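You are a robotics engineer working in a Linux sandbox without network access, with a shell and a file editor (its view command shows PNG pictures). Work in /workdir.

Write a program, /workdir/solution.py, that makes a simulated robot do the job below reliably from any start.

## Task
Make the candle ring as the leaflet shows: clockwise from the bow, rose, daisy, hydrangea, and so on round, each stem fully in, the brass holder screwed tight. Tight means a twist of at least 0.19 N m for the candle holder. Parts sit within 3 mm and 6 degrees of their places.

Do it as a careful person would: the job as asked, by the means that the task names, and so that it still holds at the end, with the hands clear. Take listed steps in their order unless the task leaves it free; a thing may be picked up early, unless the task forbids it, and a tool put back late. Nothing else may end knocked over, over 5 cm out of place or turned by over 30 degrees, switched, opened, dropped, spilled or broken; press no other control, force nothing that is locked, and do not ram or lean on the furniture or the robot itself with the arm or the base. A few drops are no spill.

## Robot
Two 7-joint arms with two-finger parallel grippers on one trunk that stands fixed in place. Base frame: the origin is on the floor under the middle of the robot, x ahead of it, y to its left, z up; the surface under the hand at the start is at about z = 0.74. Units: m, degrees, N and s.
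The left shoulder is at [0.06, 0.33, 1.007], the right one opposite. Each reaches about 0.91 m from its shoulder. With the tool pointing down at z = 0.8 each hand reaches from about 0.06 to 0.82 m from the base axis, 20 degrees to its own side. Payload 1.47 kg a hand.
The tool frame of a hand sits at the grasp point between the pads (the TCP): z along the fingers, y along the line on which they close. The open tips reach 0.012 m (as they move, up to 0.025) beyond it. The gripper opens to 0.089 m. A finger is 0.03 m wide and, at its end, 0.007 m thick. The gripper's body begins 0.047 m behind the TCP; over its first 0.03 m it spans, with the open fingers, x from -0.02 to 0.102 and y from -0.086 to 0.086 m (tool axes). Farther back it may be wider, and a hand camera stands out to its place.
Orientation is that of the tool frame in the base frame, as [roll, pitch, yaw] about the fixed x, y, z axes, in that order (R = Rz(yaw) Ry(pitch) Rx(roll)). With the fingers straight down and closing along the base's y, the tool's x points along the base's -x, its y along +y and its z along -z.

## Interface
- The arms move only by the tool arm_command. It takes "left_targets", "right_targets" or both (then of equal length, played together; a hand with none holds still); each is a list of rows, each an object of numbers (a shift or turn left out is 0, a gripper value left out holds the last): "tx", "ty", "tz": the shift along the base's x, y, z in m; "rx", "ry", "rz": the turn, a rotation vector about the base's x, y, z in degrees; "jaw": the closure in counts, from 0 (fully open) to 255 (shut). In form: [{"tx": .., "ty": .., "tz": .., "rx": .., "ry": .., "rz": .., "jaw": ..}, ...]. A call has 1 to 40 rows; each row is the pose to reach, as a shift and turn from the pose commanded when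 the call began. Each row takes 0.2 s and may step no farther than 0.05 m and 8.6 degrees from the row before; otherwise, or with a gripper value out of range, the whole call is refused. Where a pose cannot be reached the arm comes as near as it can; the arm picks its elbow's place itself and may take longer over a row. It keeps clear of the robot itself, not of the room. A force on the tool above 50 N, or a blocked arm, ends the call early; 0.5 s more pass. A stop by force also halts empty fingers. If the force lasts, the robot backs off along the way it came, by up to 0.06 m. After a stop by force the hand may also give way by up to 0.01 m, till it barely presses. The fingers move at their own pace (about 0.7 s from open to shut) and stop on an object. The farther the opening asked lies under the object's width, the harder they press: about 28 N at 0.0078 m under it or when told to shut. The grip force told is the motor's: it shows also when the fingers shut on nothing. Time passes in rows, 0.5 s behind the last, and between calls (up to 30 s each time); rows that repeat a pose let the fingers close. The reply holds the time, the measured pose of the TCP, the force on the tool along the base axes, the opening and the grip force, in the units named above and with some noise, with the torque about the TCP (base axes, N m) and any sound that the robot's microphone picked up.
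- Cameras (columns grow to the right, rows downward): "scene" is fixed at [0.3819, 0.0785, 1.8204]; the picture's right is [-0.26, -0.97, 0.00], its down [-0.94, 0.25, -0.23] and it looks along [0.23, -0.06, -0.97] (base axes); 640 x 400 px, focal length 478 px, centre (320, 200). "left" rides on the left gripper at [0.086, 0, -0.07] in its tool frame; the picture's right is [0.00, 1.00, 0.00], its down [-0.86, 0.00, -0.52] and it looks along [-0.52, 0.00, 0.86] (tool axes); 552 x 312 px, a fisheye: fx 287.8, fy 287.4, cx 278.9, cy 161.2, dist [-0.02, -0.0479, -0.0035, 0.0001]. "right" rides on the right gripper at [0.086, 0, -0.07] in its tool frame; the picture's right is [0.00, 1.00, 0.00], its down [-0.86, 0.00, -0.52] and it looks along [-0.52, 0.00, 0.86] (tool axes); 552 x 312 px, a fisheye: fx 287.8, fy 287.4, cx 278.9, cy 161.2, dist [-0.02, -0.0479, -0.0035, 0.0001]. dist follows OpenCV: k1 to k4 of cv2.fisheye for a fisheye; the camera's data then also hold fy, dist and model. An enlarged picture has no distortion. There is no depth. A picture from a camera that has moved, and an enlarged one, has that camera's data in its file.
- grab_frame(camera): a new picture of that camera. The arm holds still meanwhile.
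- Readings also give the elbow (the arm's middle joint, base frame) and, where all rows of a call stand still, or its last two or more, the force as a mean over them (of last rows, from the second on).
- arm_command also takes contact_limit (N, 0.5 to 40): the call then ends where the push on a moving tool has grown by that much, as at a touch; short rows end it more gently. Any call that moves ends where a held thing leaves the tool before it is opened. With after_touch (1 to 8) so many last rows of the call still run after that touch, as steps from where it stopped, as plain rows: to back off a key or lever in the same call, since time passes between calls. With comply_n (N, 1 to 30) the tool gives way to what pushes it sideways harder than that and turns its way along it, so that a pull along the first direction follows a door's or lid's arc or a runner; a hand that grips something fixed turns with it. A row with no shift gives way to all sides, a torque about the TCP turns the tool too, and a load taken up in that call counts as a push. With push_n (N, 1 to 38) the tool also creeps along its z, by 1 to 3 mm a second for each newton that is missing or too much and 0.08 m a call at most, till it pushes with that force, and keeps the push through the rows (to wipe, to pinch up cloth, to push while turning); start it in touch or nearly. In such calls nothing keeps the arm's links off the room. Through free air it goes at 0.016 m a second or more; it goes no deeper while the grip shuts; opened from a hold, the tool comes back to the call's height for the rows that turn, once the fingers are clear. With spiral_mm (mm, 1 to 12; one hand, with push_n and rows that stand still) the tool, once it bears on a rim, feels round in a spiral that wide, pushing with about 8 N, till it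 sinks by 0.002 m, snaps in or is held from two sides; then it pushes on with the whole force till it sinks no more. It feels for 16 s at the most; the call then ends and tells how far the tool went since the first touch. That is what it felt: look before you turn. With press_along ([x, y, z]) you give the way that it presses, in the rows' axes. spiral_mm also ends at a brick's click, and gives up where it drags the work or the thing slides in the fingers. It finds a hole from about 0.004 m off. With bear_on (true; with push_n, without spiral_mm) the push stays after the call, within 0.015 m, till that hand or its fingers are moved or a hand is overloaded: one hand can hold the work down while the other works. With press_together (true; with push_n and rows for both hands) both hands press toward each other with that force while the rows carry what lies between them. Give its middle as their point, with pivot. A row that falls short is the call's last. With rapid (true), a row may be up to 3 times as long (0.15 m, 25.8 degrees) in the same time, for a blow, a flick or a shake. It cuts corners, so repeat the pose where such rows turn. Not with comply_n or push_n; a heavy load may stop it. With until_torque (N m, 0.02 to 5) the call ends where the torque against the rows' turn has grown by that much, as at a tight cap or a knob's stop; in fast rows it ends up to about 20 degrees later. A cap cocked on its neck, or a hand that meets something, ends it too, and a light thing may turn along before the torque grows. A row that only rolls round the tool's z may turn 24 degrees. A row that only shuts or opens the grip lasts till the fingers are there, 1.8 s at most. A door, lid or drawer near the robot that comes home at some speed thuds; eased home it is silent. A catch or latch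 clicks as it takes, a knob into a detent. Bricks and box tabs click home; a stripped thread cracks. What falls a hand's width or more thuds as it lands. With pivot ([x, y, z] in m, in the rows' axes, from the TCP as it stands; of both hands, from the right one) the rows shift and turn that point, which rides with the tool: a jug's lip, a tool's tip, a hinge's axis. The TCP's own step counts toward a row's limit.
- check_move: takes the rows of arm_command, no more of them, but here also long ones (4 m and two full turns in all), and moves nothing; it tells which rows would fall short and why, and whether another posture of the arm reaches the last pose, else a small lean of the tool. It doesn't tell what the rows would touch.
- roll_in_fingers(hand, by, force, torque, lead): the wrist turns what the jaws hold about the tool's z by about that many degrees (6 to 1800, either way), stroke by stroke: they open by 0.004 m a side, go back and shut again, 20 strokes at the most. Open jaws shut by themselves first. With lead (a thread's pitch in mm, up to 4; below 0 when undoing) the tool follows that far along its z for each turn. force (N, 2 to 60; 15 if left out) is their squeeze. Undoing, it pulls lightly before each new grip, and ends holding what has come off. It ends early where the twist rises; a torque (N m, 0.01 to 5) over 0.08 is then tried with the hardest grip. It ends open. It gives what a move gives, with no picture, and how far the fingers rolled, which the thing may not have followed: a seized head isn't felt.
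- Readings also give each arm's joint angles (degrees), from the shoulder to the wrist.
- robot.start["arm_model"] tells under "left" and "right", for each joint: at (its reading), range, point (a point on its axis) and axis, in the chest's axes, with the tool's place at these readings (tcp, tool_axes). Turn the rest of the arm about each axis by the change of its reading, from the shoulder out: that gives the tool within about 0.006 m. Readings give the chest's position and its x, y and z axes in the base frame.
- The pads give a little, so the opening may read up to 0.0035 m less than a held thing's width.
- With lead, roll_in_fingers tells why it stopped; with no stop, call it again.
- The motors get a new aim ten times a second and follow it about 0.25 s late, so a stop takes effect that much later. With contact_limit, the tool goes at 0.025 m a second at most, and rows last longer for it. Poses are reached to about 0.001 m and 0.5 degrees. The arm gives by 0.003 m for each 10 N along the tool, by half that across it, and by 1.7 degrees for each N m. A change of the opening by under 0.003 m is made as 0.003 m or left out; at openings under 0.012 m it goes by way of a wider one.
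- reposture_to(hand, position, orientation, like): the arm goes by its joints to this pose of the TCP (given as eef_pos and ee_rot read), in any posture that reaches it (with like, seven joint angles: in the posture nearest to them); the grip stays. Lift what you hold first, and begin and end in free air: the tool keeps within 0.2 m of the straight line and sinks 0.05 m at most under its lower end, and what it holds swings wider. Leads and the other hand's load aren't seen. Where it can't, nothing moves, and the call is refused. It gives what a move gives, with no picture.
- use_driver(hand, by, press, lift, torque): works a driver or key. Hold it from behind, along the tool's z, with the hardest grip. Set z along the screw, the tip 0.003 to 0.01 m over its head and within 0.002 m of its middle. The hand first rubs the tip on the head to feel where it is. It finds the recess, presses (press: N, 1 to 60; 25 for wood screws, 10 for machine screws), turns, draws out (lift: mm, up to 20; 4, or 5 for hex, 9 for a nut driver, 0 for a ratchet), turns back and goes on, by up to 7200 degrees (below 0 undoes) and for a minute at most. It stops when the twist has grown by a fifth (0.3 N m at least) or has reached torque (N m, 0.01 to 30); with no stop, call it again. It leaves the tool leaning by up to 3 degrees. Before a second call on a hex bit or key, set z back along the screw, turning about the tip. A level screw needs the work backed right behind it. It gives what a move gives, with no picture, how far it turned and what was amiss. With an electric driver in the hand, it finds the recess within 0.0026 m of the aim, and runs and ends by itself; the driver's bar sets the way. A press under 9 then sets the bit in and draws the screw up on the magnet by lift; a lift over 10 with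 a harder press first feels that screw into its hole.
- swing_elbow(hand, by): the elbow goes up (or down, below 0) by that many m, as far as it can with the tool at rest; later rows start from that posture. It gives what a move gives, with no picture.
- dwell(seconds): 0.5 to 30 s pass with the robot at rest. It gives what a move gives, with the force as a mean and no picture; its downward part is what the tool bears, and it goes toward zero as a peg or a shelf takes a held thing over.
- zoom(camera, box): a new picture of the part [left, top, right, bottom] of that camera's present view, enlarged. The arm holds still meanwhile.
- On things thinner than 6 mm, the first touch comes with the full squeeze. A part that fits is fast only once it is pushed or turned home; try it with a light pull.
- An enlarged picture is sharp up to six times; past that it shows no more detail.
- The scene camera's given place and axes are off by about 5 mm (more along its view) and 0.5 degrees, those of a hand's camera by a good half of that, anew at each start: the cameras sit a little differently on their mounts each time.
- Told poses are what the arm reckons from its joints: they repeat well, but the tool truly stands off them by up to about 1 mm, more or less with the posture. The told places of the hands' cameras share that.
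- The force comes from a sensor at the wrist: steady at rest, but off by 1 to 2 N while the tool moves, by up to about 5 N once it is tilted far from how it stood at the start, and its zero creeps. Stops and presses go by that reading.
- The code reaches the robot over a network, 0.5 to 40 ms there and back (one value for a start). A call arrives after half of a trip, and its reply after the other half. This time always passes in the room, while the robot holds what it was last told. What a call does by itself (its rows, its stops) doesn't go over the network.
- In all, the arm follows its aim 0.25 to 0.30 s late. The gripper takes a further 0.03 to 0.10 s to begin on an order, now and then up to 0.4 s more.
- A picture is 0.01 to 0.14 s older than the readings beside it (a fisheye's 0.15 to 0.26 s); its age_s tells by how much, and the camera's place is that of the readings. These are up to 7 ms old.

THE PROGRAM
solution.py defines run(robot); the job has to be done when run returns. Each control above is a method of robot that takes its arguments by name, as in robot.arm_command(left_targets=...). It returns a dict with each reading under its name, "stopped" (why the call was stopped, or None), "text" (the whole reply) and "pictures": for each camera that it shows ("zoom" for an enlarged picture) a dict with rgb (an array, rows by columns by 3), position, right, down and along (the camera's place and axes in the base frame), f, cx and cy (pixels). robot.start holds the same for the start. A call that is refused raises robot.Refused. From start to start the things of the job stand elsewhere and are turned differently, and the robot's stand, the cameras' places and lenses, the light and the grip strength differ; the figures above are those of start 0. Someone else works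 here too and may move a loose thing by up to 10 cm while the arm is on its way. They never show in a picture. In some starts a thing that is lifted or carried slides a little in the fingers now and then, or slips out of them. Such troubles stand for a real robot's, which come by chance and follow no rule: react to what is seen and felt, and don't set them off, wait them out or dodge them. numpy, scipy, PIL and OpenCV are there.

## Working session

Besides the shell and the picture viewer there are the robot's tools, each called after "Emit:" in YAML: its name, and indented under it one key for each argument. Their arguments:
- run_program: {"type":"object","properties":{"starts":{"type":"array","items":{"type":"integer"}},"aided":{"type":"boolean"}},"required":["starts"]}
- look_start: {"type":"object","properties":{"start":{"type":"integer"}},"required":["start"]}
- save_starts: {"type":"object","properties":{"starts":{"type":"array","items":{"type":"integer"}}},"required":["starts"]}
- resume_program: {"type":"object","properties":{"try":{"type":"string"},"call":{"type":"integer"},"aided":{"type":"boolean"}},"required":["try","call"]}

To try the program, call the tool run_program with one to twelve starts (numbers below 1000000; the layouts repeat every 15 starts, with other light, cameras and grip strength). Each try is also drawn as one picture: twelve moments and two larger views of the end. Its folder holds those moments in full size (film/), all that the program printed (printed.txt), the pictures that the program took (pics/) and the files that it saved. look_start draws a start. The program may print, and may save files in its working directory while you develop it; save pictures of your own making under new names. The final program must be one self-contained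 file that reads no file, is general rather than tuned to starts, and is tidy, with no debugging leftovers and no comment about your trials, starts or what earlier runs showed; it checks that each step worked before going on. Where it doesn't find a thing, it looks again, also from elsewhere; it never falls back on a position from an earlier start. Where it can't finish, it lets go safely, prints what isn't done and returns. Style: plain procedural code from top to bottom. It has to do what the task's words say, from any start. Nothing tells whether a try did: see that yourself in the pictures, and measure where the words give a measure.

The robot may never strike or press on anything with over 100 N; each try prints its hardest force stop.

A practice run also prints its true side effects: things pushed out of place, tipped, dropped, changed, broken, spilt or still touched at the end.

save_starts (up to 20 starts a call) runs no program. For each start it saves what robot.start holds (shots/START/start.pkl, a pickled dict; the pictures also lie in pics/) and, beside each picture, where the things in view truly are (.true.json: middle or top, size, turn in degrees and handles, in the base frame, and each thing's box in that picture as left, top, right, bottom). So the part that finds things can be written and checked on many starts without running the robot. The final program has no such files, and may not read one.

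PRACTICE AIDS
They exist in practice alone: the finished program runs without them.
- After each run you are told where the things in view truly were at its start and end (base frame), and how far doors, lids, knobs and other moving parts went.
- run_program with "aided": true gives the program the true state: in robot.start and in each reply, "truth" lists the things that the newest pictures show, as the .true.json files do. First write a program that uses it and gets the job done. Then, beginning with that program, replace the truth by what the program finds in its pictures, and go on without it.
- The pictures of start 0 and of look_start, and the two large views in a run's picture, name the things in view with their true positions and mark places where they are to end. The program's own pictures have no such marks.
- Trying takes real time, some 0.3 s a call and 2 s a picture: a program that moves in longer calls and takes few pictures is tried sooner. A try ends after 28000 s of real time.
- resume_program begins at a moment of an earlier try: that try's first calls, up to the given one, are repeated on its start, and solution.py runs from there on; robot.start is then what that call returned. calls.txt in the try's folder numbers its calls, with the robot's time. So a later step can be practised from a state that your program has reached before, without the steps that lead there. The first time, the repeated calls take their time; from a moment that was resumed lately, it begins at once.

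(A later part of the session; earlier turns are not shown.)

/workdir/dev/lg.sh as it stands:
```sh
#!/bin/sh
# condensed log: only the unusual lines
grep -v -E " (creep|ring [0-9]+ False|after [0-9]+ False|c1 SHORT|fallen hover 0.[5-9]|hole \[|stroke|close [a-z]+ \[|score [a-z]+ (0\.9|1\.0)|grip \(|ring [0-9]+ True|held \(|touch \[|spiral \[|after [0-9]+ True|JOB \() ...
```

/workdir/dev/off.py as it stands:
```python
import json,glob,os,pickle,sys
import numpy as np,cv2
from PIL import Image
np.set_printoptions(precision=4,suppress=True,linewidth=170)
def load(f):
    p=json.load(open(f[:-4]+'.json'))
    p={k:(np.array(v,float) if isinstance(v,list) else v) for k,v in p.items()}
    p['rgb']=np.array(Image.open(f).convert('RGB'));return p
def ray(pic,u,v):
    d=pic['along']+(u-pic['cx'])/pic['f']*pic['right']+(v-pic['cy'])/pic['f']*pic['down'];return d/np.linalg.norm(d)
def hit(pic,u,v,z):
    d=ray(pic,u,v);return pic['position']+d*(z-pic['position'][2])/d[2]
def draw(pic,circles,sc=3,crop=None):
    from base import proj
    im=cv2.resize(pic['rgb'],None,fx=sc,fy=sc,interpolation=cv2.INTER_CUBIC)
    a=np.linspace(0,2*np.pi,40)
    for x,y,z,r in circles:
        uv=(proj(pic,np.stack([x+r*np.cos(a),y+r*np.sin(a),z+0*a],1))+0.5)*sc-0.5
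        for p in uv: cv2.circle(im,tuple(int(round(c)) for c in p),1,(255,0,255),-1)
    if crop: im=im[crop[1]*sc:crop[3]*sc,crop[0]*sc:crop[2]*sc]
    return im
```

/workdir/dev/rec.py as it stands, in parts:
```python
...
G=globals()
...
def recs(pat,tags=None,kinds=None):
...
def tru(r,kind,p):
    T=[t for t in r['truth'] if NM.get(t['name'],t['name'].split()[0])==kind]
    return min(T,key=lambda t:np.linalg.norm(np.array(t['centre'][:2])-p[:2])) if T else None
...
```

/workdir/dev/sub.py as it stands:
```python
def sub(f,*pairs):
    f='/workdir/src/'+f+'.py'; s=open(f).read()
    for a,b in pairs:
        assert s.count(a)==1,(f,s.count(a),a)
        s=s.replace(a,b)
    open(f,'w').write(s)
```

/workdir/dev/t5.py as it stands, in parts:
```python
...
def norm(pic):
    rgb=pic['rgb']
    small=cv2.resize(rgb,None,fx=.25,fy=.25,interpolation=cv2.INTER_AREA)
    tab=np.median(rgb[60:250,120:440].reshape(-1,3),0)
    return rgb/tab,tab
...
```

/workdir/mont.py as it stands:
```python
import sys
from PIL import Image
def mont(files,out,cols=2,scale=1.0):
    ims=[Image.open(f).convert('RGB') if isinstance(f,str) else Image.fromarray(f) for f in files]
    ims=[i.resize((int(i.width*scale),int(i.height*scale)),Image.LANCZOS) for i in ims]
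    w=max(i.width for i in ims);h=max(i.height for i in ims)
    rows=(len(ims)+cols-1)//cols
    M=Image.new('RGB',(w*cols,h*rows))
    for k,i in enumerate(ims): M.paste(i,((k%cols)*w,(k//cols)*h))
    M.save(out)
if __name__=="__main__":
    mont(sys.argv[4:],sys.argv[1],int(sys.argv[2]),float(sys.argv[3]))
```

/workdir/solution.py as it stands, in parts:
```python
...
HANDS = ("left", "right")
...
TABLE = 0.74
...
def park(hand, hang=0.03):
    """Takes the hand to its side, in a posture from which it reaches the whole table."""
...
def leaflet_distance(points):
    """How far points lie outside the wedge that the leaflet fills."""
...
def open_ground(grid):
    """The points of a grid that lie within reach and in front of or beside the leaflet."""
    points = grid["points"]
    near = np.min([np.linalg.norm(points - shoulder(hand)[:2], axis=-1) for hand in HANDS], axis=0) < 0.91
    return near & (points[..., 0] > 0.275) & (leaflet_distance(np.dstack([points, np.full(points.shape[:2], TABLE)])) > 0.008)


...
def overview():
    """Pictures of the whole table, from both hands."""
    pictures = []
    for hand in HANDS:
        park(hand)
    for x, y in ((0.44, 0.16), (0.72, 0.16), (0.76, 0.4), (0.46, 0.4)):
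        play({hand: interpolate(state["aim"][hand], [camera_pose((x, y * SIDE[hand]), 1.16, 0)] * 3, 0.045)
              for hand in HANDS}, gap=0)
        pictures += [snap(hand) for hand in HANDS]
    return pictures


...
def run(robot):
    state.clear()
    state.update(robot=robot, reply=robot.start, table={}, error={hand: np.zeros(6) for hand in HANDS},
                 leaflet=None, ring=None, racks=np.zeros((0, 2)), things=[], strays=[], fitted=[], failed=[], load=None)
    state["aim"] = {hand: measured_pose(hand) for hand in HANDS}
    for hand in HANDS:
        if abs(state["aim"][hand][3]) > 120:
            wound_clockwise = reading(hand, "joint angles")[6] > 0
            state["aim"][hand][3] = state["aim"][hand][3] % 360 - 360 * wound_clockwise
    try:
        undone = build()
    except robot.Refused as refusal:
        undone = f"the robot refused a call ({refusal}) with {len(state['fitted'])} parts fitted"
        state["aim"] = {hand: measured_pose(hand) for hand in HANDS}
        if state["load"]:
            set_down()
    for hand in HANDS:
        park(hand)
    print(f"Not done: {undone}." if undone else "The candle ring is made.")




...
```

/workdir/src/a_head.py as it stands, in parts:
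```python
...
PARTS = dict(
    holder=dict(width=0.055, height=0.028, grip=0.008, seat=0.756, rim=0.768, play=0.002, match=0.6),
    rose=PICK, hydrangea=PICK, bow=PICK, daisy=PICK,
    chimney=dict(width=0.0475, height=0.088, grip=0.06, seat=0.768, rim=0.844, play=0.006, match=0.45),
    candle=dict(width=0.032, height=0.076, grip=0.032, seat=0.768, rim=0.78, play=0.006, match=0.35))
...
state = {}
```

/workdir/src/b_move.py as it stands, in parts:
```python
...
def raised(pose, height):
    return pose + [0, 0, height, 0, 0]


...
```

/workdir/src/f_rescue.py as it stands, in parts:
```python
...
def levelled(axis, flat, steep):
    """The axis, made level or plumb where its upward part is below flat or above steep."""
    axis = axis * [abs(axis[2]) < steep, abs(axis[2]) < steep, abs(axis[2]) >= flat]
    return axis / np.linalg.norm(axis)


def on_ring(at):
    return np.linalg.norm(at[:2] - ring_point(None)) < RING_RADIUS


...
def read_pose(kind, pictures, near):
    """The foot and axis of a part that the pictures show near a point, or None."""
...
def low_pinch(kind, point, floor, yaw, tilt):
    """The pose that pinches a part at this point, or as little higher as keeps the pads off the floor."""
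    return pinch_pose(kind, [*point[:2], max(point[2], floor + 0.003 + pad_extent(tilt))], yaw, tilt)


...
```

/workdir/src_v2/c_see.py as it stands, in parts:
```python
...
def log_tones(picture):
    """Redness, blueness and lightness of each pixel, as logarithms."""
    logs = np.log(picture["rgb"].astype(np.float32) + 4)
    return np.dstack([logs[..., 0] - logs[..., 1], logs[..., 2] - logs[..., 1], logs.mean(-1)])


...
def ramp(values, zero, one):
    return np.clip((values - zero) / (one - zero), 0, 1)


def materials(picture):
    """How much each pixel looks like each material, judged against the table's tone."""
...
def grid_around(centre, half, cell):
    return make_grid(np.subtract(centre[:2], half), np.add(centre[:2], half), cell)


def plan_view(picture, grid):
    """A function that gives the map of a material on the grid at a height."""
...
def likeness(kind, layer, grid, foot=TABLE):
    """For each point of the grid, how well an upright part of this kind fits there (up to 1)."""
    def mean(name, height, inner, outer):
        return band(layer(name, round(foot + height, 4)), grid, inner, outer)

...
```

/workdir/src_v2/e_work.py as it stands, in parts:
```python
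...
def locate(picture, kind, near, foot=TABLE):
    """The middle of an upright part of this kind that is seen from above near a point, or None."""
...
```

```bash
cd /workdir; cut -c1-170 runs/028_start58/log.txt | head -90
```

```text
3 #0 c1 SHORT {'left': ('(380 470 1020 y0 t0)', '(428 307 1012 y108 t-0)')}
63 #15 c37 survey 16 ho ro ro ro ro hy hy hy hy bo da da da da ch ca [670.2 32.1] 14
63 #15 c37 JOB ('holder', None, 'right', 8, '[623.0 -341.6]')
68 #16 c40   close holder [-2.8 -3.5] err n/a
70 #17 c42   score holder 0.99966383
74 #17 c44   grip (619 -345 772 y6 t8) gap 0.0547
77 #18 c46 INJECT slip holder (638 13 896 y30 t31)
77 #18 c47 SOUND thud
81 #18 c49   ring 8 False [0.0 0.0] [-0.1 -0.8] 
100 #26 c65 survey 15 ro ro ro ro hy hy hy hy bo da da da da ch ca [670.0 31.4] 14
117 #29 c74   FIT holder [664.5 63.2 792.2] lean 155 head 126 q 0.89 n/a
117 #29 c74   PLAN None
117 #29 c74   RESCUED holder None
130 #32 c83   FIT holder [993.6 -560.1 766.8] lean 86 head 171 q 0.74 n/a
130 #32 c83   PLAN None
130 #32 c83   RESCUED holder None
143 #35 c92   FIT holder [991.7 595.5 756.2] lean 54 head -155 q 1.00 n/a
143 #35 c92   PLAN None
143 #35 c92   RESCUED holder None
143 #35 c92 JOB None
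157 #43 c106 survey 15 ro ro ro ro hy hy hy hy bo da da da da ch ca [670.2 31.5] 14
178 #46 c115   FIT holder [651.6 63.0 788.9] lean 147 head 41 q 0.88 n/a
178 #46 c115   PLAN None
178 #46 c115   RESCUED holder None
192 #49 c124   FIT holder [991.7 -560.4 767.3] lean 89 head 168 q 0.74 n/a
192 #49 c124   PLAN None
192 #49 c124   RESCUED holder None
205 #52 c133   FIT holder [991.4 592.5 756.1] lean 53 head -162 q 1.00 n/a
205 #52 c133   PLAN None
205 #52 c133   RESCUED holder None
205 #52 c133 JOB None
220 #60 c147 survey 15 ro ro ro ro hy hy hy hy bo da da da da ch ca [670.0 31.4] 14
238 #63 c156   FIT holder [653.8 62.3 790.4] lean 152 head 54 q 0.89 n/a
238 #63 c156   PLAN None
238 #63 c156   RESCUED holder None
252 #66 c165   FIT holder [993.5 -559.9 767.0] lean 87 head 172 q 0.73 n/a
252 #66 c165   PLAN None
252 #66 c165   RESCUED holder None
265 #69 c174   FIT holder [991.4 592.7 756.1] lean 53 head -163 q 1.00 n/a
265 #69 c174   PLAN None
265 #69 c174   RESCUED holder None
265 #69 c174 JOB None
280 #77 c188 survey 15 ro ro ro ro hy hy hy hy bo da da da da ch ca [670.2 31.3] 14
298 #80 c197   FIT holder [656.9 62.0 791.3] lean 156 head 75 q 0.89 n/a
298 #80 c197   PLAN None
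298 #80 c197   RESCUED holder None
310 #83 c206   FIT holder [992.6 -560.0 767.1] lean 88 head 167 q 0.74 n/a
310 #83 c206   PLAN None
310 #83 c206   RESCUED holder None
323 #86 c215   FIT holder [991.8 593.3 756.5] lean 54 head -161 q 1.00 n/a
323 #86 c215   PLAN None
323 #86 c215   RESCUED holder None
323 #86 c215 JOB None
337 #94 c229 survey 15 ro ro ro ro hy hy hy hy bo da da da da ch ca [670.6 31.0] 14
358 #97 c238   FIT holder [659.7 60.9 792.0] lean 153 head 96 q 0.90 n/a
358 #97 c238   PLAN None
358 #97 c238   RESCUED holder None
372 #100 c247   FIT holder [992.3 -560.0 767.3] lean 89 head 170 q 0.74 n/a
372 #100 c247   PLAN None
372 #100 c247   RESCUED holder None
385 #103 c256   FIT holder [991.8 592.2 756.1] lean 53 head -163 q 1.00 n/a
385 #103 c256   PLAN None
385 #103 c256   RESCUED holder None
```

```bash
cd /workdir; for s in 55 56 57; do echo == $s; dev/lg.sh 028_start$s 70 130 | sed -E "s/   */ /g" | grep -v -E "FIT.*lean [0-5] .*tilt 0"; done
```

```text
== 55
60 #15 c37 survey 16 ho ro ro ro ro hy hy hy hy bo da da da da ch ca [659.2 70.2] 6
360 #39 c215 SOUND thud, thud, thud, thud
363 #40 c217 score rose 0.0
378 #48 c231 survey 11 ro hy hy hy hy da da da da ch ca [658.1 70.6] 11
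394 #51 c240 FIT rose [948.2 266.8 742.8] lean 68 head 157 q 0.79 [-2.8 3.3 -0.2] tilt 64 z 0.752
394 #51 c240 PLAN None
394 #51 c240 RESCUED rose None
394 #51 c240 JOB None
410 #59 c254 survey 11 ro hy hy hy hy da da da da ch ca [658.1 70.4] 9
426 #62 c263 FIT rose [948.0 267.3 742.5] lean 66 head 157 q 0.81 [-2.8 3.6 -0.1] tilt 64 z 0.752
431 #62 c267 PLAN ('left', '(906 284 772 y-18 t40)', 'up -26 sk 0.08 c 49', 'stand', '(698 298 794 y66 t-26)')
472 #63 c285 RESCUED rose [694.4 289.9]
483 #65 c293 INJECT slip rose (695 288 858 y-6 t-0)
505 #74 c314 survey 11 ro hy hy hy hy da da da da ch ca [658.0 70.5] 8
520 #77 c323 RESCUED rose [694.6 288.6]
532 #79 c332 INJECT slip rose (695 288 859 y-6 t-0)
554 #88 c353 survey 11 ro hy hy hy hy da da da da ch ca [658.1 70.6] 9
569 #91 c362 RESCUED rose [693.8 287.4]
614 #98 c390 INJECT slip daisy (608 -2 828 y0 t-0)
634 #106 c409 survey 9 hy hy hy hy da da da ch ca [658.4 70.5] 10
651 #109 c418 RESCUED daisy [507.2 360.0]
664 #112 c427 RESCUED daisy [466.7 -152.1]
674 #115 c436 RESCUED daisy [503.8 246.3]
687 #118 c445 FIT daisy [573.4 14.3 783.0] lean 82 head -24 q 0.96 [-15.4 6.8 10.1] tilt 0 z 0.776
692 #118 c449 PLAN ('left', '(605 -0 801 y-24 t0)', 'up 82 sk 0.00 c 11', 'lay', '(380 37 772 y90 t15)')
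727 #121 c469 FIT daisy [378.6 -14.0 784.3] lean 177 head 5 q 0.91 [1.0 0.2 -2.1] tilt 180 z 0.763
733 #121 c473 PLAN ('right', '(376 -24 768 y66 t60)', 'up -120 sk 0.00 c 25', 'lay', '(506 -401 773 y-6 t-30)')
763 #124 c491 FIT daisy [522.5 -395.8 754.9] lean 91 head 174 q 0.70 [-2.9 1.5 -1.7] tilt 90 z 0.756
766 #124 c495 PLAN ('right', '(470 -391 768 y-6 t60)', 'up -30 sk 0.00 c 28', 'stand', '(687 -136 794 y-78 t-30)')
809 #125 c515 RESCUED daisy [683.1 -122.5]
856 #132 c546 INJECT slip daisy (578 18 898 y-30 t31)
856 #132 c547 SOUND thud
876 #140 c565 survey 8 hy hy hy hy da da ch ca [657.9 70.4] 9
891 #143 c574 RESCUED daisy [504.0 246.6]
905 #146 c583 RESCUED daisy [466.5 -152.1]
918 #149 c592 FIT daisy [474.0 49.7 742.7] lean 64 head -5 q 0.71 [2.1 -0.3 0.9] tilt 64 z 0.752
924 #149 c596 PLAN ('left', '(516 46 774 y-5 t-15)', 'up 49 sk 0.00 c 35', 'stand', '(680 401 792 y6 t49)')
960 #150 c614 RESCUED daisy [689.6 400.6]
1170 #180 c748 score candle 0.55021554
1202 #184 c767 score chimney 0.7564917
1236 #188 c784 missing []
== 56
61 #15 c37 survey 16 ho ro ro ro ro hy hy hy hy bo da da da da ch ca [663.0 25.3] 10
632 #76 c388 score candle 0.6288674
636 #76 c391 INJECT slip candle (548 358 867 y6 t-0)
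661 #85 c412 survey 2 ch ca [660.1 23.9] 14
676 #88 c421 FIT candle [550.0 372.3 755.5] lean 90 head 82 q 0.60 [1.0 0.0 -0.5] tilt 90 z 0.756
680 #88 c425 PLAN ('left', '(558 433 768 y-98 t60)', 'up -30 sk 0.00 c 19', 'stand', '(533 279 802 y-6 t-30)')
713 #92 c444 RESCUED candle [521.1 279.9]
719 #94 c451 score candle 0.57240224
755 #98 c470 score chimney 0.77345157
781 #103 c488 missing []
== 57
62 #15 c37 survey 16 ho ro ro ro ro hy hy hy hy bo da da da da ch ca [684.6 28.2] 10
76 #18 c46 INJECT slip holder (652 10 895 y30 t31)
76 #18 c47 SOUND thud
96 #26 c65 survey 15 ro ro ro ro hy hy hy hy bo da da da da ch ca [686.5 26.0] 11
115 #29 c74 FIT holder [703.5 11.5 787.9] lean 137 head 149 q 0.86 n/a
120 #29 c78 PLAN ('left', '(690 20 783 y-31 t15)', 'up -122 sk 0.00 c 23', 'lay', '(444 403 776 y42 t-30)')
154 #32 c96 FIT holder [410.7 385.4 775.2] lean 162 head -86 q 0.48 n/a
158 #32 c100 PLAN ('left', '(412 373 770 y94 t40)', 'up -122 sk 0.00 c 13', 'lay', '(381 15 776 y-78 t-30)')
189 #35 c117 FIT holder [366.5 45.2 775.4] lean 161 head 54 q 0.70 n/a
195 #35 c121 PLAN ('left', '(374 56 770 y-126 t40)', 'up -121 sk 0.00 c 11', 'lay', '(381 75 776 y-78 t-30)')
228 #38 c139 FIT holder [368.9 107.7 775.2] lean 162 head 76 q 0.69 n/a
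234 #38 c143 PLAN ('left', '(372 120 770 y-104 t40)', 'up -122 sk 0.00 c 14', 'lay', '(382 405 776 y66 t-30)')
266 #41 c160 FIT holder [369.1 358.1 749.3] lean 38 head 106 q 0.63 n/a
270 #41 c164 PLAN ('left', '(363 379 774 y-74 t50)', 'up 12 sk 0.00 c 9', 'stand', '(378 21 774 y-42 t12)')
300 #44 c181 FIT holder [363.0 25.1 774.6] lean 164 head 58 q 0.72 n/a
306 #44 c185 PLAN ('left', '(370 37 768 y-122 t55)', 'up -109 sk 0.00 c 11', 'lay', '(443 58 777 y-30 t-20)')
331 #44 c196 RESCUED holder None
343 #47 c204 FIT holder [991.0 592.4 755.7] lean 52 head -162 q 1.00 n/a
343 #47 c204 PLAN None
343 #47 c204 RESCUED holder None
356 #50 c213 FIT holder [995.7 -560.2 767.3] lean 89 head 170 q 0.79 n/a
356 #50 c213 PLAN None
356 #50 c213 RESCUED holder None
356 #50 c213 JOB None
371 #58 c227 survey 16 ho ro ro ro ro hy hy hy hy bo da da da da ch ca [682.8 27.8] 12
387 #61 c236 FIT holder [403.1 74.6 774.7] lean 163 head 46 q 0.72 n/a
393 #61 c240 PLAN ('right', '(409 81 768 y46 t-15)', 'up 148 sk 0.00 c 21', 'lay', '(545 -393 773 y-126 t55)')
429 #64 c259 FIT holder [523.4 -426.5 740.0] lean 0 head 53 q 0.96 n/a
429 #64 c259 RESCUED holder [523.5 -426.5]
447 #67 c271 INJECT slip holder (684 27 808 y60 t8)
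469 #75 c290 survey 15 ro ro ro ro hy hy hy hy bo da da da da ch ca [682.9 26.6] 13
487 #78 c299 FIT holder [683.3 26.7 756.5] lean 2 head -74 q 0.92 n/a
492 #78 c303 PLAN ('left', '(681 28 790 y-30 t15)', 'up 15 sk 0.00 c 4', 'stand', '(378 82 774 y-42 t15)')
528 #81 c322 FIT holder [375.9 73.8 775.0] lean 162 head 54 q 0.72 n/a
532 #81 c326 PLAN ('left', '(383 86 769 y-114 t50)', 'up -113 sk 0.06 c 16', 'lay', '(443 397 777 y-54 t-25)')
567 #84 c344 FIT holder [418.9 422.8 774.4] lean 164 head 105 q 0.82 n/a
572 #84 c348 PLAN ('left', '(415 437 767 y-75 t60)', 'up -104 sk 0.00 c 12', 'lay', '(381 -83 777 y-78 t-15)')
610 #87 c368 FIT holder [373.0 -42.5 740.6] lean 2 head 75 q 0.94 n/a
610 #87 c368 RESCUED holder [373.2 -41.8]
652 #93 c394 score holder 0.8898535
873 #105 c510 INJECT slip rose (680 -61 828 y24 t0)
893 #113 c529 survey 12 ro ro hy hy hy hy da da da da ch ca [682.2 25.0] 12
909 #116 c538 RESCUED rose [417.3 236.8]
924 #119 c547 RESCUED rose [592.1 -255.1]
933 #122 c554 FIT rose [638.9 -50.3 800.6] lean 99 head -13 q 0.90 [-17.5 5.6 20.7] tilt 0 z 0.776
938 #122 c558 PLAN ('right', '(673 -58 808 y-13 t0)', 'up 99 sk 0.00 c 13', 'lay', '(543 -407 773 y114 t35)')
972 #125 c576 FIT rose [532.5 -376.6 753.7] lean 89 head -67 q 0.82 [1.8 -2.2 -1.9] tilt 90 z 0.756
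976 #125 c580 PLAN ('right', '(552 -422 772 y-67 t-30)', 'up 60 sk 0.00 c 24', 'stand', '(650 -165 790 y18 t60)')
1009 #126 c594 RESCUED rose [667.8 -157.9]
1163 #148 c694 INJECT slip daisy (791 -220 862 y6 t15)
1186 #157 c715 survey 8 hy hy hy hy da da ch ca [679.6 25.5] 12
1204 #160 c724 RESCUED daisy [795.3 -122.2]
1212 #163 c731 RESCUED daisy [794.3 -222.6]
1411 #193 c866 score chimney 0.71093863
1450 #198 c886 missing []
```

```bash
cd /workdir; cat dev/rec.py; cat dev/t24.py 2>/dev/null | head -40; python3 dev/rec.py 028_start57 6 0.45 30 31 32 33 34 35 39 40 41 42 43 44 79 80 81 85 86 87
```

```text
from off import *
sys.path.insert(0,'.')
from mont import mont
G=globals()
def src(*names):
    exec(''.join(open(f'src/{n}.py').read() for n in names),G)
src(*sorted(os.path.basename(f)[:-3] for f in glob.glob('src/[a-y]_*.py')))
def note(*a): pass
NM={'battery candle':'candle','candle chimney':'chimney','candle holder':'holder'}
def recs(pat,tags=None,kinds=None):
    for d in sorted(glob.glob('runs/'+pat)):
        if not os.path.exists(d+'/rec.pkl'): continue
        F=sorted((f for f in glob.glob(d+'/pics/*.png') if not os.path.basename(f).startswith('000')),key=lambda f:int(os.path.basename(f).split('_')[0]))
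        f=open(d+'/rec.pkl','rb')
        while True:
            try: r=pickle.load(f)
            except EOFError: break
            if tags and r['tag'] not in tags: continue
            if kinds and not (r['job'] and r['job']['kind'] in kinds): continue
            r['run']=d[5:]; r['file']=F[r['n']+(d[5:8]=='017' and r['tag']=='fallen')]
            r['pic']['rgb']=np.array(Image.open(r['file']).convert('RGB'))
            if 'fingers' not in r['pic']: r['pic']['fingers']=[p@r['pic']['tool'].T+r['pose'][:3] for p in finger_pieces(r['gap'],r['gap'])]
            yield r
def tru(r,kind,p):
    T=[t for t in r['truth'] if NM.get(t['name'],t['name'].split()[0])==kind]
    return min(T,key=lambda t:np.linalg.norm(np.array(t['centre'][:2])-p[:2])) if T else None
def files(run):
    return sorted((f for f in glob.glob('runs/'+run+'/pics/*.png') if not os.path.basename(f).startswith('000')),key=lambda f:int(os.path.basename(f).split('_')[0]))
if __name__=='__main__':
    F=files(sys.argv[1]); mont([F[int(i)] for i in sys.argv[4:]],'pics/a.png',int(sys.argv[2]),float(sys.argv[3]))
import sys,time; sys.path.insert(0,'dev')
from rec import *
o={}
for r in recs('01[56]_*',('after','close','score'),('chimney',)):
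    state.update(r['state']); 
    if r['tag']=='after':
        read_ring(r['pic']); c=ring_point(None); p=locate(r['pic'],'chimney',c,.768)
    elif r['tag']=='close': c=np.array(tru(r,'chimney',r['job']['thing']['at'])['centre'][:2]); p=locate(r['pic'],'chimney',r['job']['thing']['at'])
    else:
        at=r['job']['thing']['at']; grid=grid_around(at,.035,.001); o.setdefault('sc',[]).append(round(float(likeness('chimney',plan_view(r['pic'],grid),grid)[np.linalg.norm(grid['points']-at,axis=-1)<.003].max()),2)); continue
    o.setdefault(r['tag'],[]).append(None if p is None else round(float(np.linalg.norm(p-c)*1000),1))
for k,v in o.items(): print(k,v)
R=list(recs('017_*',('fallen',))); o=[]
for i in range(0,len(R),3):
    t=R[i]['target']; k=NM.get(t['name'],t['name'].split()[0]); state.update(R[i]['state']); state['racks']=np.zeros((0,2))
    r=read_pose(k,[x['pic'] for x in R[i:i+3]],np.array(t['centre'][:2]))
    if r is None: print(k,'none'); continue
    foot,ax=r; c=foot+PARTS[k]['height']/2*ax
    o.append('%s%d:%+.0f/%.1f'%(k[:2],t['tilt'],np.degrees(np.arccos(ax[2]))-t['tilt'],np.linalg.norm(c-t['centre'])*1000))
print(' '.join(sorted(o)))
```

View /workdir/pics/a.png

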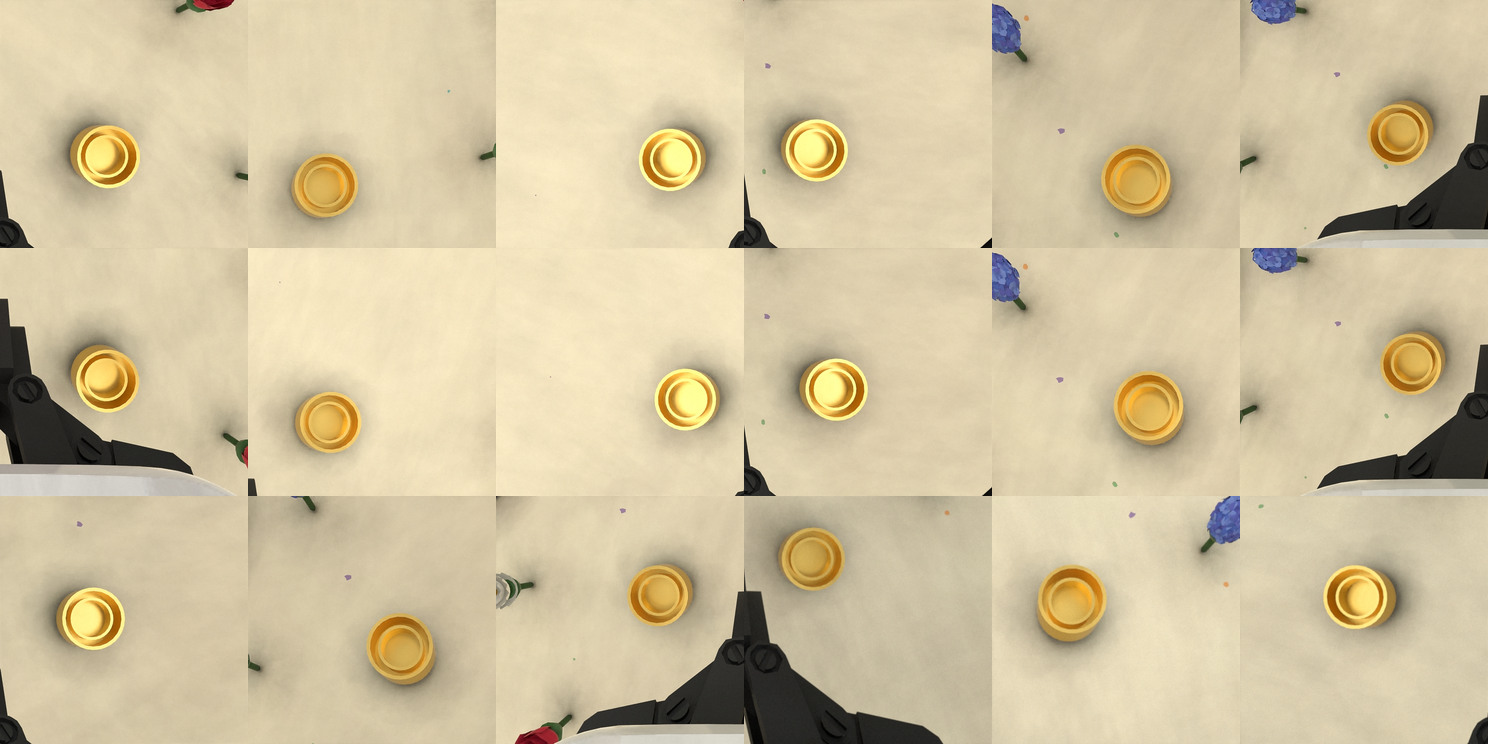

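```bash
cd /workdir; cat > dev/t30.py <<'E'
import sys; sys.path.insert(0,'dev')
from rec import *
R={r['n']:r for r in recs('028_start57',('fit',),None)}
ims=[]
for n in (30,31,32,33,34,35):
    p=R[n]['pic']; g=materials(p)['gold']
    ims.append(np.vstack([p['rgb'],np.dstack([g*255]*3).astype(np.uint8)]))
    t=log_tones(p)-p['table']; m=(t[...,1]<-0.2)
    print(n,p['table'],np.percentile(t[m][:,0],[5,25,50,75,95]).round(2),np.percentile(p['rgb'][m][:,0],[5,25,50,75,95]))
Image.fromarray(np.hstack(ims)).resize((1500,500)).save('pics/a.png')
E
python3 dev/t30.py
```

```text
30 [ 0.0642 -0.1759  5.1987] [-0.21 -0.    0.11  0.27  0.47] [ 72. 172. 232. 255. 255.]
31 [ 0.0642 -0.1759  5.1987] [0.1  0.12 0.15 0.22 0.38] [174. 196. 215. 221. 232.]
32 [ 0.0642 -0.1759  5.1987] [-0.06 -0.06  0.01  0.22  0.43] [173. 198. 254. 255. 255.]
33 [ 0.0642 -0.1759  5.1987] [-0.06 -0.06  0.03  0.22  0.43] [163. 199. 254. 255. 255.]
34 [ 0.0642 -0.1759  5.1987] [0.11 0.13 0.16 0.23 0.39] [164. 195. 211. 218. 232.]
35 [ 0.0642 -0.1759  5.1987] [0.07 0.13 0.17 0.27 0.45] [131.75 161.   197.   215.   229.  ]
```

View /workdir/pics/a.png

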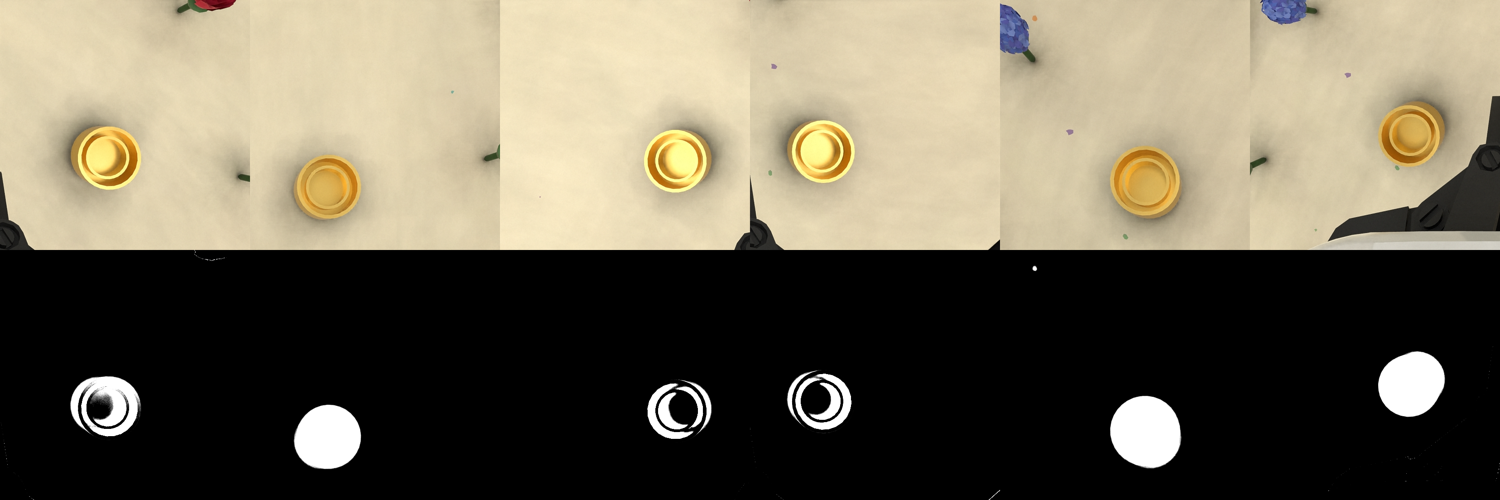

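```bash
cd /workdir; python3 - <<'E'
import sys; sys.path.insert(0,'dev')
from sub import sub
sub('c_see',('gold=ramp(blue, -0.12, -0.3) * ramp(red, 0.0, 0.06),','gold=ramp(blue, -0.12, -0.3) * np.maximum(ramp(red, 0.0, 0.06), glare),'),
 ('''    layers = dict(
        red=ramp''','''    glare = ramp(picture["rgb"][..., 0].astype(np.float32), 244, 250)
    layers = dict(
        red=ramp'''))
sub('f_rescue',('''        if resting and kind != "holder":
            axis = levelled(axis, 0.8, 0.8)
''','''        if resting:
            axis = levelled(axis, 0 if kind == "holder" else 0.8, 0.8)
'''))
E
cat > dev/t31.py <<'E'
import sys; sys.path.insert(0,'dev')
from rec import *
Q=[]
def note(tag,*a):
    if tag=='fit': Q.append(a[3])
G['note']=note
for run in ('028_start57','028_start58'):
    R=[r for r in recs(run,('fit',),None) if r['args'][0]=='holder']
    for i in range(0,len(R)-2,3):
        r=R[i]; state.update(r['state']); k,foot,ax,q=r['args']; near=(foot+0.019*ax)[:2]
        if near[0]>0.95: continue
        f=read_pose(k,[x['pic'] for x in R[i:i+3]],near)
        print(run,r['n'],'old lean %.0f q %.2f'%(np.degrees(np.arccos(ax[2])),q),'new',None if f is None else (np.round(f[0]*1000),'lean %.0f'%np.degrees(np.arccos(f[1][2]))),'%.2f'%Q[-1])
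E
python3 dev/t31.py; python3 dev/rec.py 028_start58 6 0.45 27 28 29 44 45 46; python3 dev/rec.py 028_start57 6 0.45 27 28 29 76 77 78; cp pics/a.png pics/b.png;  python3 dev/rec.py 028_start58 6 0.45 27 28 29 44 45 46; python3 -c "
from PIL import Image; import numpy as np
Image.fromarray(np.vstack([np.array(Image.open('pics/a.png').convert('RGB')),np.array(Image.open('pics/b.png').convert('RGB'))])).save('pics/a.png')"
```

```text
028_start57 27 old lean 137 q 0.86 new (array([704.,  12., 787.]), 'lean 136') 0.87
028_start57 30 old lean 162 q 0.48 new (array([411., 379., 740.]), 'lean 0') 0.95
028_start57 33 old lean 161 q 0.70 new (array([370.,  51., 740.]), 'lean 0') 0.96
028_start57 36 old lean 162 q 0.69 new (array([369., 114., 740.]), 'lean 0') 0.97
028_start57 39 old lean 38 q 0.63 new (array([367., 368., 740.]), 'lean 0') 0.95
028_start57 42 old lean 164 q 0.72 new (array([365.,  30., 740.]), 'lean 0') 0.96
028_start57 59 old lean 163 q 0.72 new (array([406.,  79., 740.]), 'lean 0') 0.95
028_start57 62 old lean 0 q 0.96 new (array([ 524., -427.,  740.]), 'lean 0') 0.96
028_start57 76 old lean 2 q 0.92 new (array([683.,  26., 795.]), 'lean 180') 0.94
028_start57 79 old lean 162 q 0.72 new (array([379.,  79., 740.]), 'lean 0') 0.96
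028_start57 82 old lean 164 q 0.82 new (array([416., 428., 740.]), 'lean 0') 0.95
028_start57 85 old lean 2 q 0.94 new (array([373., -42., 740.]), 'lean 0') 0.95
028_start58 27 old lean 155 q 0.89 new (array([658.,  61., 792.]), 'lean 152') 0.91
028_start58 44 old lean 147 q 0.88 new (array([657.,  60., 792.]), 'lean 151') 0.90
028_start58 61 old lean 152 q 0.89 new (array([653.,  64., 790.]), 'lean 151') 0.89
028_start58 78 old lean 156 q 0.89 new (array([656.,  62., 791.]), 'lean 156') 0.89
028_start58 95 old lean 153 q 0.90 new (array([658.,  61., 792.]), 'lean 152') 0.90
```

View /workdir/pics/a.png

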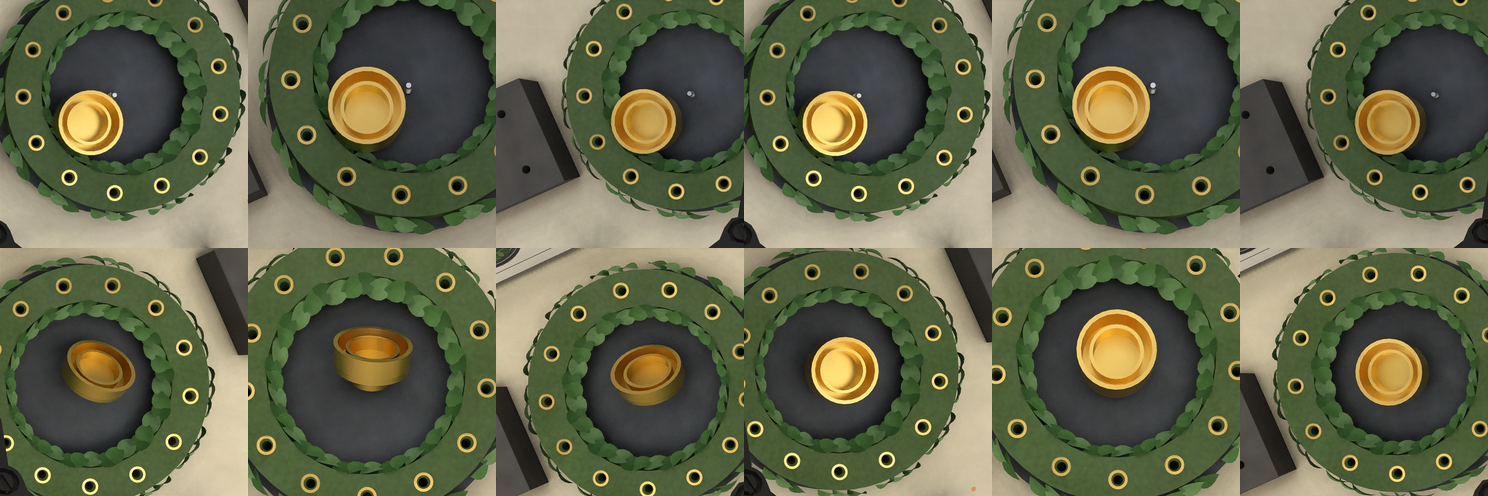

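```bash
cd /workdir; python3 - <<'E'
import sys; sys.path.insert(0,'dev')
from sub import sub
sub('f_rescue',('''            axis = levelled(axis, 0 if kind == "holder" else 0.8, 0.8)
''','''            axis = levelled(axis, 0 if kind == "holder" else 0.8, 0.8)
        elif kind == "holder":  # over a dark ground its outline doesn't tell top from bottom
            axis = axis * np.copysign(1, axis[2])
'''),
('''def fallen_grips(kind, foot, axis):
    """The ways to pinch a fallen part.
''','''def fallen_grips(kind, foot, axis, higher):
    """The ways to pinch a fallen part, this much higher than usual.
'''),
('''pose = low_pinch(kind, foot + pinch * axis, floor, yaw, tilt)
''','''pose = raised(low_pinch(kind, foot + pinch * axis, floor, yaw, tilt), higher)
'''),
('''    grips = fallen_grips(kind, foot, axis)
    if kind == "chimney":
        grips += fallen_grips(kind, foot + PARTS[kind]["height"] * axis, -axis)
    grips.sort(key=lambda grip: grip["cost"])
''','''    for higher in (0, 0.004, 0.008, 0.012):
        grips = fallen_grips(kind, foot, axis, higher)
        if kind == "chimney":
            grips += fallen_grips(kind, foot + PARTS[kind]["height"] * axis, -axis, higher)
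        if grips:
            break
    grips.sort(key=lambda grip: grip["cost"])
'''))
E
cat >> dev/t31.py <<'E'
        if f is not None and on_ring(f[0]):
            for h in (0,.004,.008,.012):
                g=fallen_grips(k,*f,h); print('   ',h,len(g),[(x['hand'][0],int(x['pose'][3]),int(x['pose'][4]),round(x['skew'],2),int(x['cost'])) for x in sorted(g,key=lambda x:x['cost'])[:3]])
E
python3 dev/t31.py | grep -v "740.\]), 'lean 0"
```

```text
028_start57 27 old lean 137 q 0.86 new (array([681.,  25., 761.]), 'lean 44') 0.93
    0 39 [('l', -30, 15, np.float64(0.0), 13), ('l', -30, 30, np.float64(0.0), 13), ('l', -30, 40, np.float64(0.0), 14)]
    0.004 57 [('l', -30, 15, np.float64(0.0), 0), ('l', -30, 15, np.float64(0.01), 0), ('r', -30, 15, np.float64(0.0), 3)]
    0.008 82 [('l', -30, 15, np.float64(0.0), 0), ('l', -30, 30, np.float64(0.0), 0), ('l', -30, 15, np.float64(0.01), 0)]
    0.012 102 [('l', -30, 15, np.float64(0.0), 0), ('l', -30, 30, np.float64(0.0), 0), ('l', -30, 40, np.float64(0.0), 0)]
028_start57 76 old lean 2 q 0.92 new (array([683.,  26., 757.]), 'lean 0') 0.94
    0 236 [('l', -30, 15, np.float64(0.0), 0), ('l', -18, 15, np.float64(0.0), 0), ('l', -42, 15, np.float64(0.0), 0)]
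    0.004 236 [('l', -30, 15, np.float64(0.0), 0), ('l', -30, 30, np.float64(0.0), 0), ('l', -30, 40, np.float64(0.0), 0)]
    0.008 237 [('l', -30, 15, np.float64(0.0), 0), ('l', -30, 30, np.float64(0.0), 0), ('l', -30, 40, np.float64(0.0), 0)]
    0.012 237 [('l', -30, 15, np.float64(0.0), 0), ('l', -30, 30, np.float64(0.0), 0), ('l', -30, 40, np.float64(0.0), 0)]
028_start58 27 old lean 155 q 0.89 new (array([657.,  77., 757.]), 'lean 24') 0.90
    0 0 []
    0.004 17 [('l', -79, 0, np.float64(0.0), 19), ('l', -78, 0, np.float64(0.01), 20), ('l', 100, 0, np.float64(0.0), 23)]
    0.008 137 [('l', -79, 0, np.float64(0.0), 2), ('l', -79, 15, np.float64(0.0), 3), ('l', -78, 0, np.float64(0.01), 3)]
    0.012 230 [('l', -79, 0, np.float64(0.0), 2), ('l', -79, 15, np.float64(0.0), 2), ('l', -79, 30, np.float64(0.0), 2)]
028_start58 44 old lean 147 q 0.88 new (array([660.,  77., 757.]), 'lean 25') 0.89
    0 0 []
    0.004 19 [('l', -100, 0, np.float64(0.0), 21), ('l', -102, 0, np.float64(0.01), 22), ('l', 79, 0, np.float64(0.0), 22)]
    0.008 99 [('l', -100, 0, np.float64(0.0), 3), ('l', -102, 0, np.float64(0.01), 4), ('l', -100, 15, np.float64(0.0), 4)]
    0.012 235 [('l', -100, 0, np.float64(0.0), 3), ('l', -100, 15, np.float64(0.0), 3), ('l', -100, 30, np.float64(0.0), 3)]
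028_start58 61 old lean 152 q 0.89 new (array([662.,  77., 756.]), 'lean 24') 0.90
    0 0 []
    0.004 4 [('l', -109, 0, np.float64(0.0), 32), ('l', 70, 0, np.float64(0.0), 32), ('l', 66, 0, np.float64(0.03), 34)]
    0.008 61 [('l', -109, 0, np.float64(0.0), 4), ('l', 70, 0, np.float64(0.0), 4), ('l', 66, 0, np.float64(0.03), 6)]
    0.012 225 [('l', -109, 0, np.float64(0.0), 4), ('l', -109, 15, np.float64(0.0), 4), ('l', -109, 30, np.float64(0.0), 4)]
028_start58 78 old lean 156 q 0.89 new (array([663.,  76., 757.]), 'lean 25') 0.89
    0 0 []
    0.004 10 [('l', 59, 0, np.float64(0.0), 28), ('l', -120, 0, np.float64(0.0), 29), ('l', 54, 0, np.float64(0.04), 31)]
    0.008 62 [('l', 59, 0, np.float64(0.0), 4), ('l', -120, 0, np.float64(0.0), 4), ('l', 54, 0, np.float64(0.04), 6)]
    0.012 228 [('l', 59, -30, np.float64(0.0), 4), ('l', 59, -15, np.float64(0.0), 4), ('l', 59, 0, np.float64(0.0), 4)]
028_start58 95 old lean 153 q 0.90 new (array([660.,  77., 757.]), 'lean 24') 0.89
    0 0 []
    0.004 16 [('l', -101, 0, np.float64(0.0), 25), ('l', -102, 0, np.float64(0.01), 25), ('l', 78, 0, np.float64(0.0), 26)]
    0.008 80 [('l', -101, 0, np.float64(0.0), 3), ('l', -102, 0, np.float64(0.01), 4), ('l', 78, 0, np.float64(0.0), 5)]
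    0.012 229 [('l', -101, 0, np.float64(0.0), 3), ('l', -101, 15, np.float64(0.0), 3), ('l', -101, 30, np.float64(0.0), 3)]
```

```bash
cd /workdir; cat > dev/t32.py <<'E'
import sys; sys.path.insert(0,'dev')
from rec import *
new=materials
exec(open('src_v2/c_see.py').read().split('def materials')[1].split('def make_grid')[0].join(['def old','']),G)
o={}
for r in recs('02[0-8]_*',('close','score'),('holder','bow','daisy','candle')):
    state.update(r['state']); k=r['job']['kind']; at=r['job']['thing']['at']; res=[]
    if (r['pic']['rgb'][...,0]>244).mean()<0.001: continue
    for f in (old,new):
        G['materials']=f
        if r['tag']=='close':
            p=locate(r['pic'],k,at); res.append(p)
        else:
            grid=grid_around(at,.035,.001); res.append(float(likeness(k,plan_view(r['pic'],grid),grid)[np.linalg.norm(grid['points']-at,axis=-1)<.003].max()))
    if r['tag']=='close':
        t=tru(r,k,at)
        o.setdefault((k,'close'),[]).append('-' if res[0] is None or res[1] is None else ('%.1f>%.1f'%tuple(np.linalg.norm(p-t['centre'][:2])*1000 for p in res) if t else 'd%.1f'%(np.linalg.norm(res[0]-res[1])*1000)))
    else: o.setdefault((k,'score'),[]).append('%.2f>%.2f'%tuple(res))
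for k,v in o.items(): print(k,' '.join(v))
E
python3 dev/t32.py
```

```text
Traceback (most recent call last):
  File "/workdir/dev/t32.py", line 9, in <module>
    for f in (old,new):
              ^^^
NameError: name 'old' is not defined. Did you mean: 'ord'?
```

```bash
cd /workdir; grep -l "def materials" src_v2/*; python3 - <<'E'
s=open('dev/t32.py').read()
s=s.replace("""exec(open('src_v2/c_see.py').read().split('def materials')[1].split('def make_grid')[0].join(['def old','']),G)""","""exec('def old'+open('src_v2/c_see.py').read().split('def materials')[1].split('def make_grid')[0],G); old=G['old']""")
open('dev/t32.py','w').write(s)
E
python3 dev/t32.py
```

```text
src_v2/c_see.py
('holder', 'close') d0.0 d0.0 d0.7 d0.1 d0.1
('holder', 'score') 0.25>0.25 1.00>1.00 -1.00>-1.00 -1.00>-1.00 -1.00>-1.00 -1.00>-1.00 -1.00>-1.00 -1.00>-1.00 -1.00>-1.00 1.00>1.00 -1.00>-1.00 1.00>1.00 1.00>1.00 -1.00>-1.00 1.00>1.00 1.00>1.00 1.00>1.00 -1.00>-1.00 0.99>0.99 1.00>1.00 1.00>1.00 -1.00>-1.00 -1.00>-1.00 1.00>1.00
('bow', 'close') 1.0>1.0
('daisy', 'close') 0.9>0.9 0.6>0.6
('candle', 'score') 0.70>0.70
('daisy', 'score') 1.00>1.00
```

```bash
cd /workdir; python3 - <<'E'
import sys; sys.path.insert(0,'dev')
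from sub import sub
sub('d_look',('''    return near & (points[..., 0] > 0.275) & (leaflet_distance(np.dstack([points, np.full(points.shape[:2], TABLE)])) > 0.008)
''','''    off_leaflet = leaflet_distance(np.dstack([points, np.full(points.shape[:2], TABLE)])) > 0.008
    return near & off_leaflet & (points[..., 0] > 0.275)
'''),
('''    """Pictures of the whole table, from both hands."""
    pictures = []
    for hand in HANDS:
        park(hand)
    for x, y in ((0.44, 0.16), (0.72, 0.16), (0.76, 0.4), (0.46, 0.4)):
''','''    """Pictures of the whole table, from both hands; every other time they are taken from elsewhere."""
    pictures = []
    shift = np.array([-0.03, 0.04]) * (state["surveys"] % 2)
    state["surveys"] += 1
    for hand in HANDS:
        park(hand)
    for x, y in shift + [(0.44, 0.16), (0.72, 0.16), (0.76, 0.4), (0.46, 0.4)]:
'''))
sub('g_run',('''                 leaflet=None, ring=None, racks=np.zeros((0, 2)), things=[], strays=[], fitted=[], failed=[], load=None)
''','''                 surveys=0, leaflet=None, ring=None, racks=np.zeros((0, 2)), things=[], strays=[],
                 fitted=[], failed=[], load=None)
'''))
E
cat > final.sh <<'E'
#!/bin/sh
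cd /workdir && cat src/[a-y]_*.py | grep -v -E "^ *note\(" | python3 -c "
import sys; open('solution.py','w').write(sys.stdin.read().rstrip()+'\n')" && python3 -m py_compile solution.py
E
chmod +x final.sh; ./final.sh; wc solution.py; awk 'length>120{print FILENAME": "FNR": "length": "$0}' solution.py; python3 -m pyflakes solution.py; python3 - <<'E'
import re,ast
s=open('solution.py').read(); t=ast.parse(s)
names=[n.name for n in t.body if isinstance(n,ast.FunctionDef)]+[x.id for n in t.body if isinstance(n,ast.Assign) for x in n.targets]+['lru_cache','partial','least_squares','linear_sum_assignment','minimize','Rotation','cv2']
print([n for n in names if len(re.findall(r'\b'+n+r'\b',s))<2])
print(re.findall(r'.*(?:note|truth|open\().*',s))
E
```

```text
 1431  8159 66903 solution.py
solution.py: 1001: 122:             free = yaw_costs(hand, "holder", centre, PARTS["holder"]["seat"] - THREAD_TRAVEL, tilt, 0.01, around) < np.inf
solution.py: 1104: 124:             cv2.fillConvexPoly(labels, cv2.convexHull(np.int32(np.clip(pixels - 0.5, -2000, 2000) * 8)), index + 1, shift=4)
solution.py: 1143: 121:             fits.append(minimize(misfit, guess, method="Nelder-Mead", options=dict(initial_simplex=simplex, maxfev=350)))
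solution.py: 1176: 122:     return [point for _, point in peaks(score * (room > 0.05) * (points[..., 1] * SIDE[hand] > -0.15), grid, 0, 0.06)[:8]]
['run']
['    """Takes note of parts that the picture shows near this point, where none was known to stand."""']
python3.13: No module named pyflakes
```

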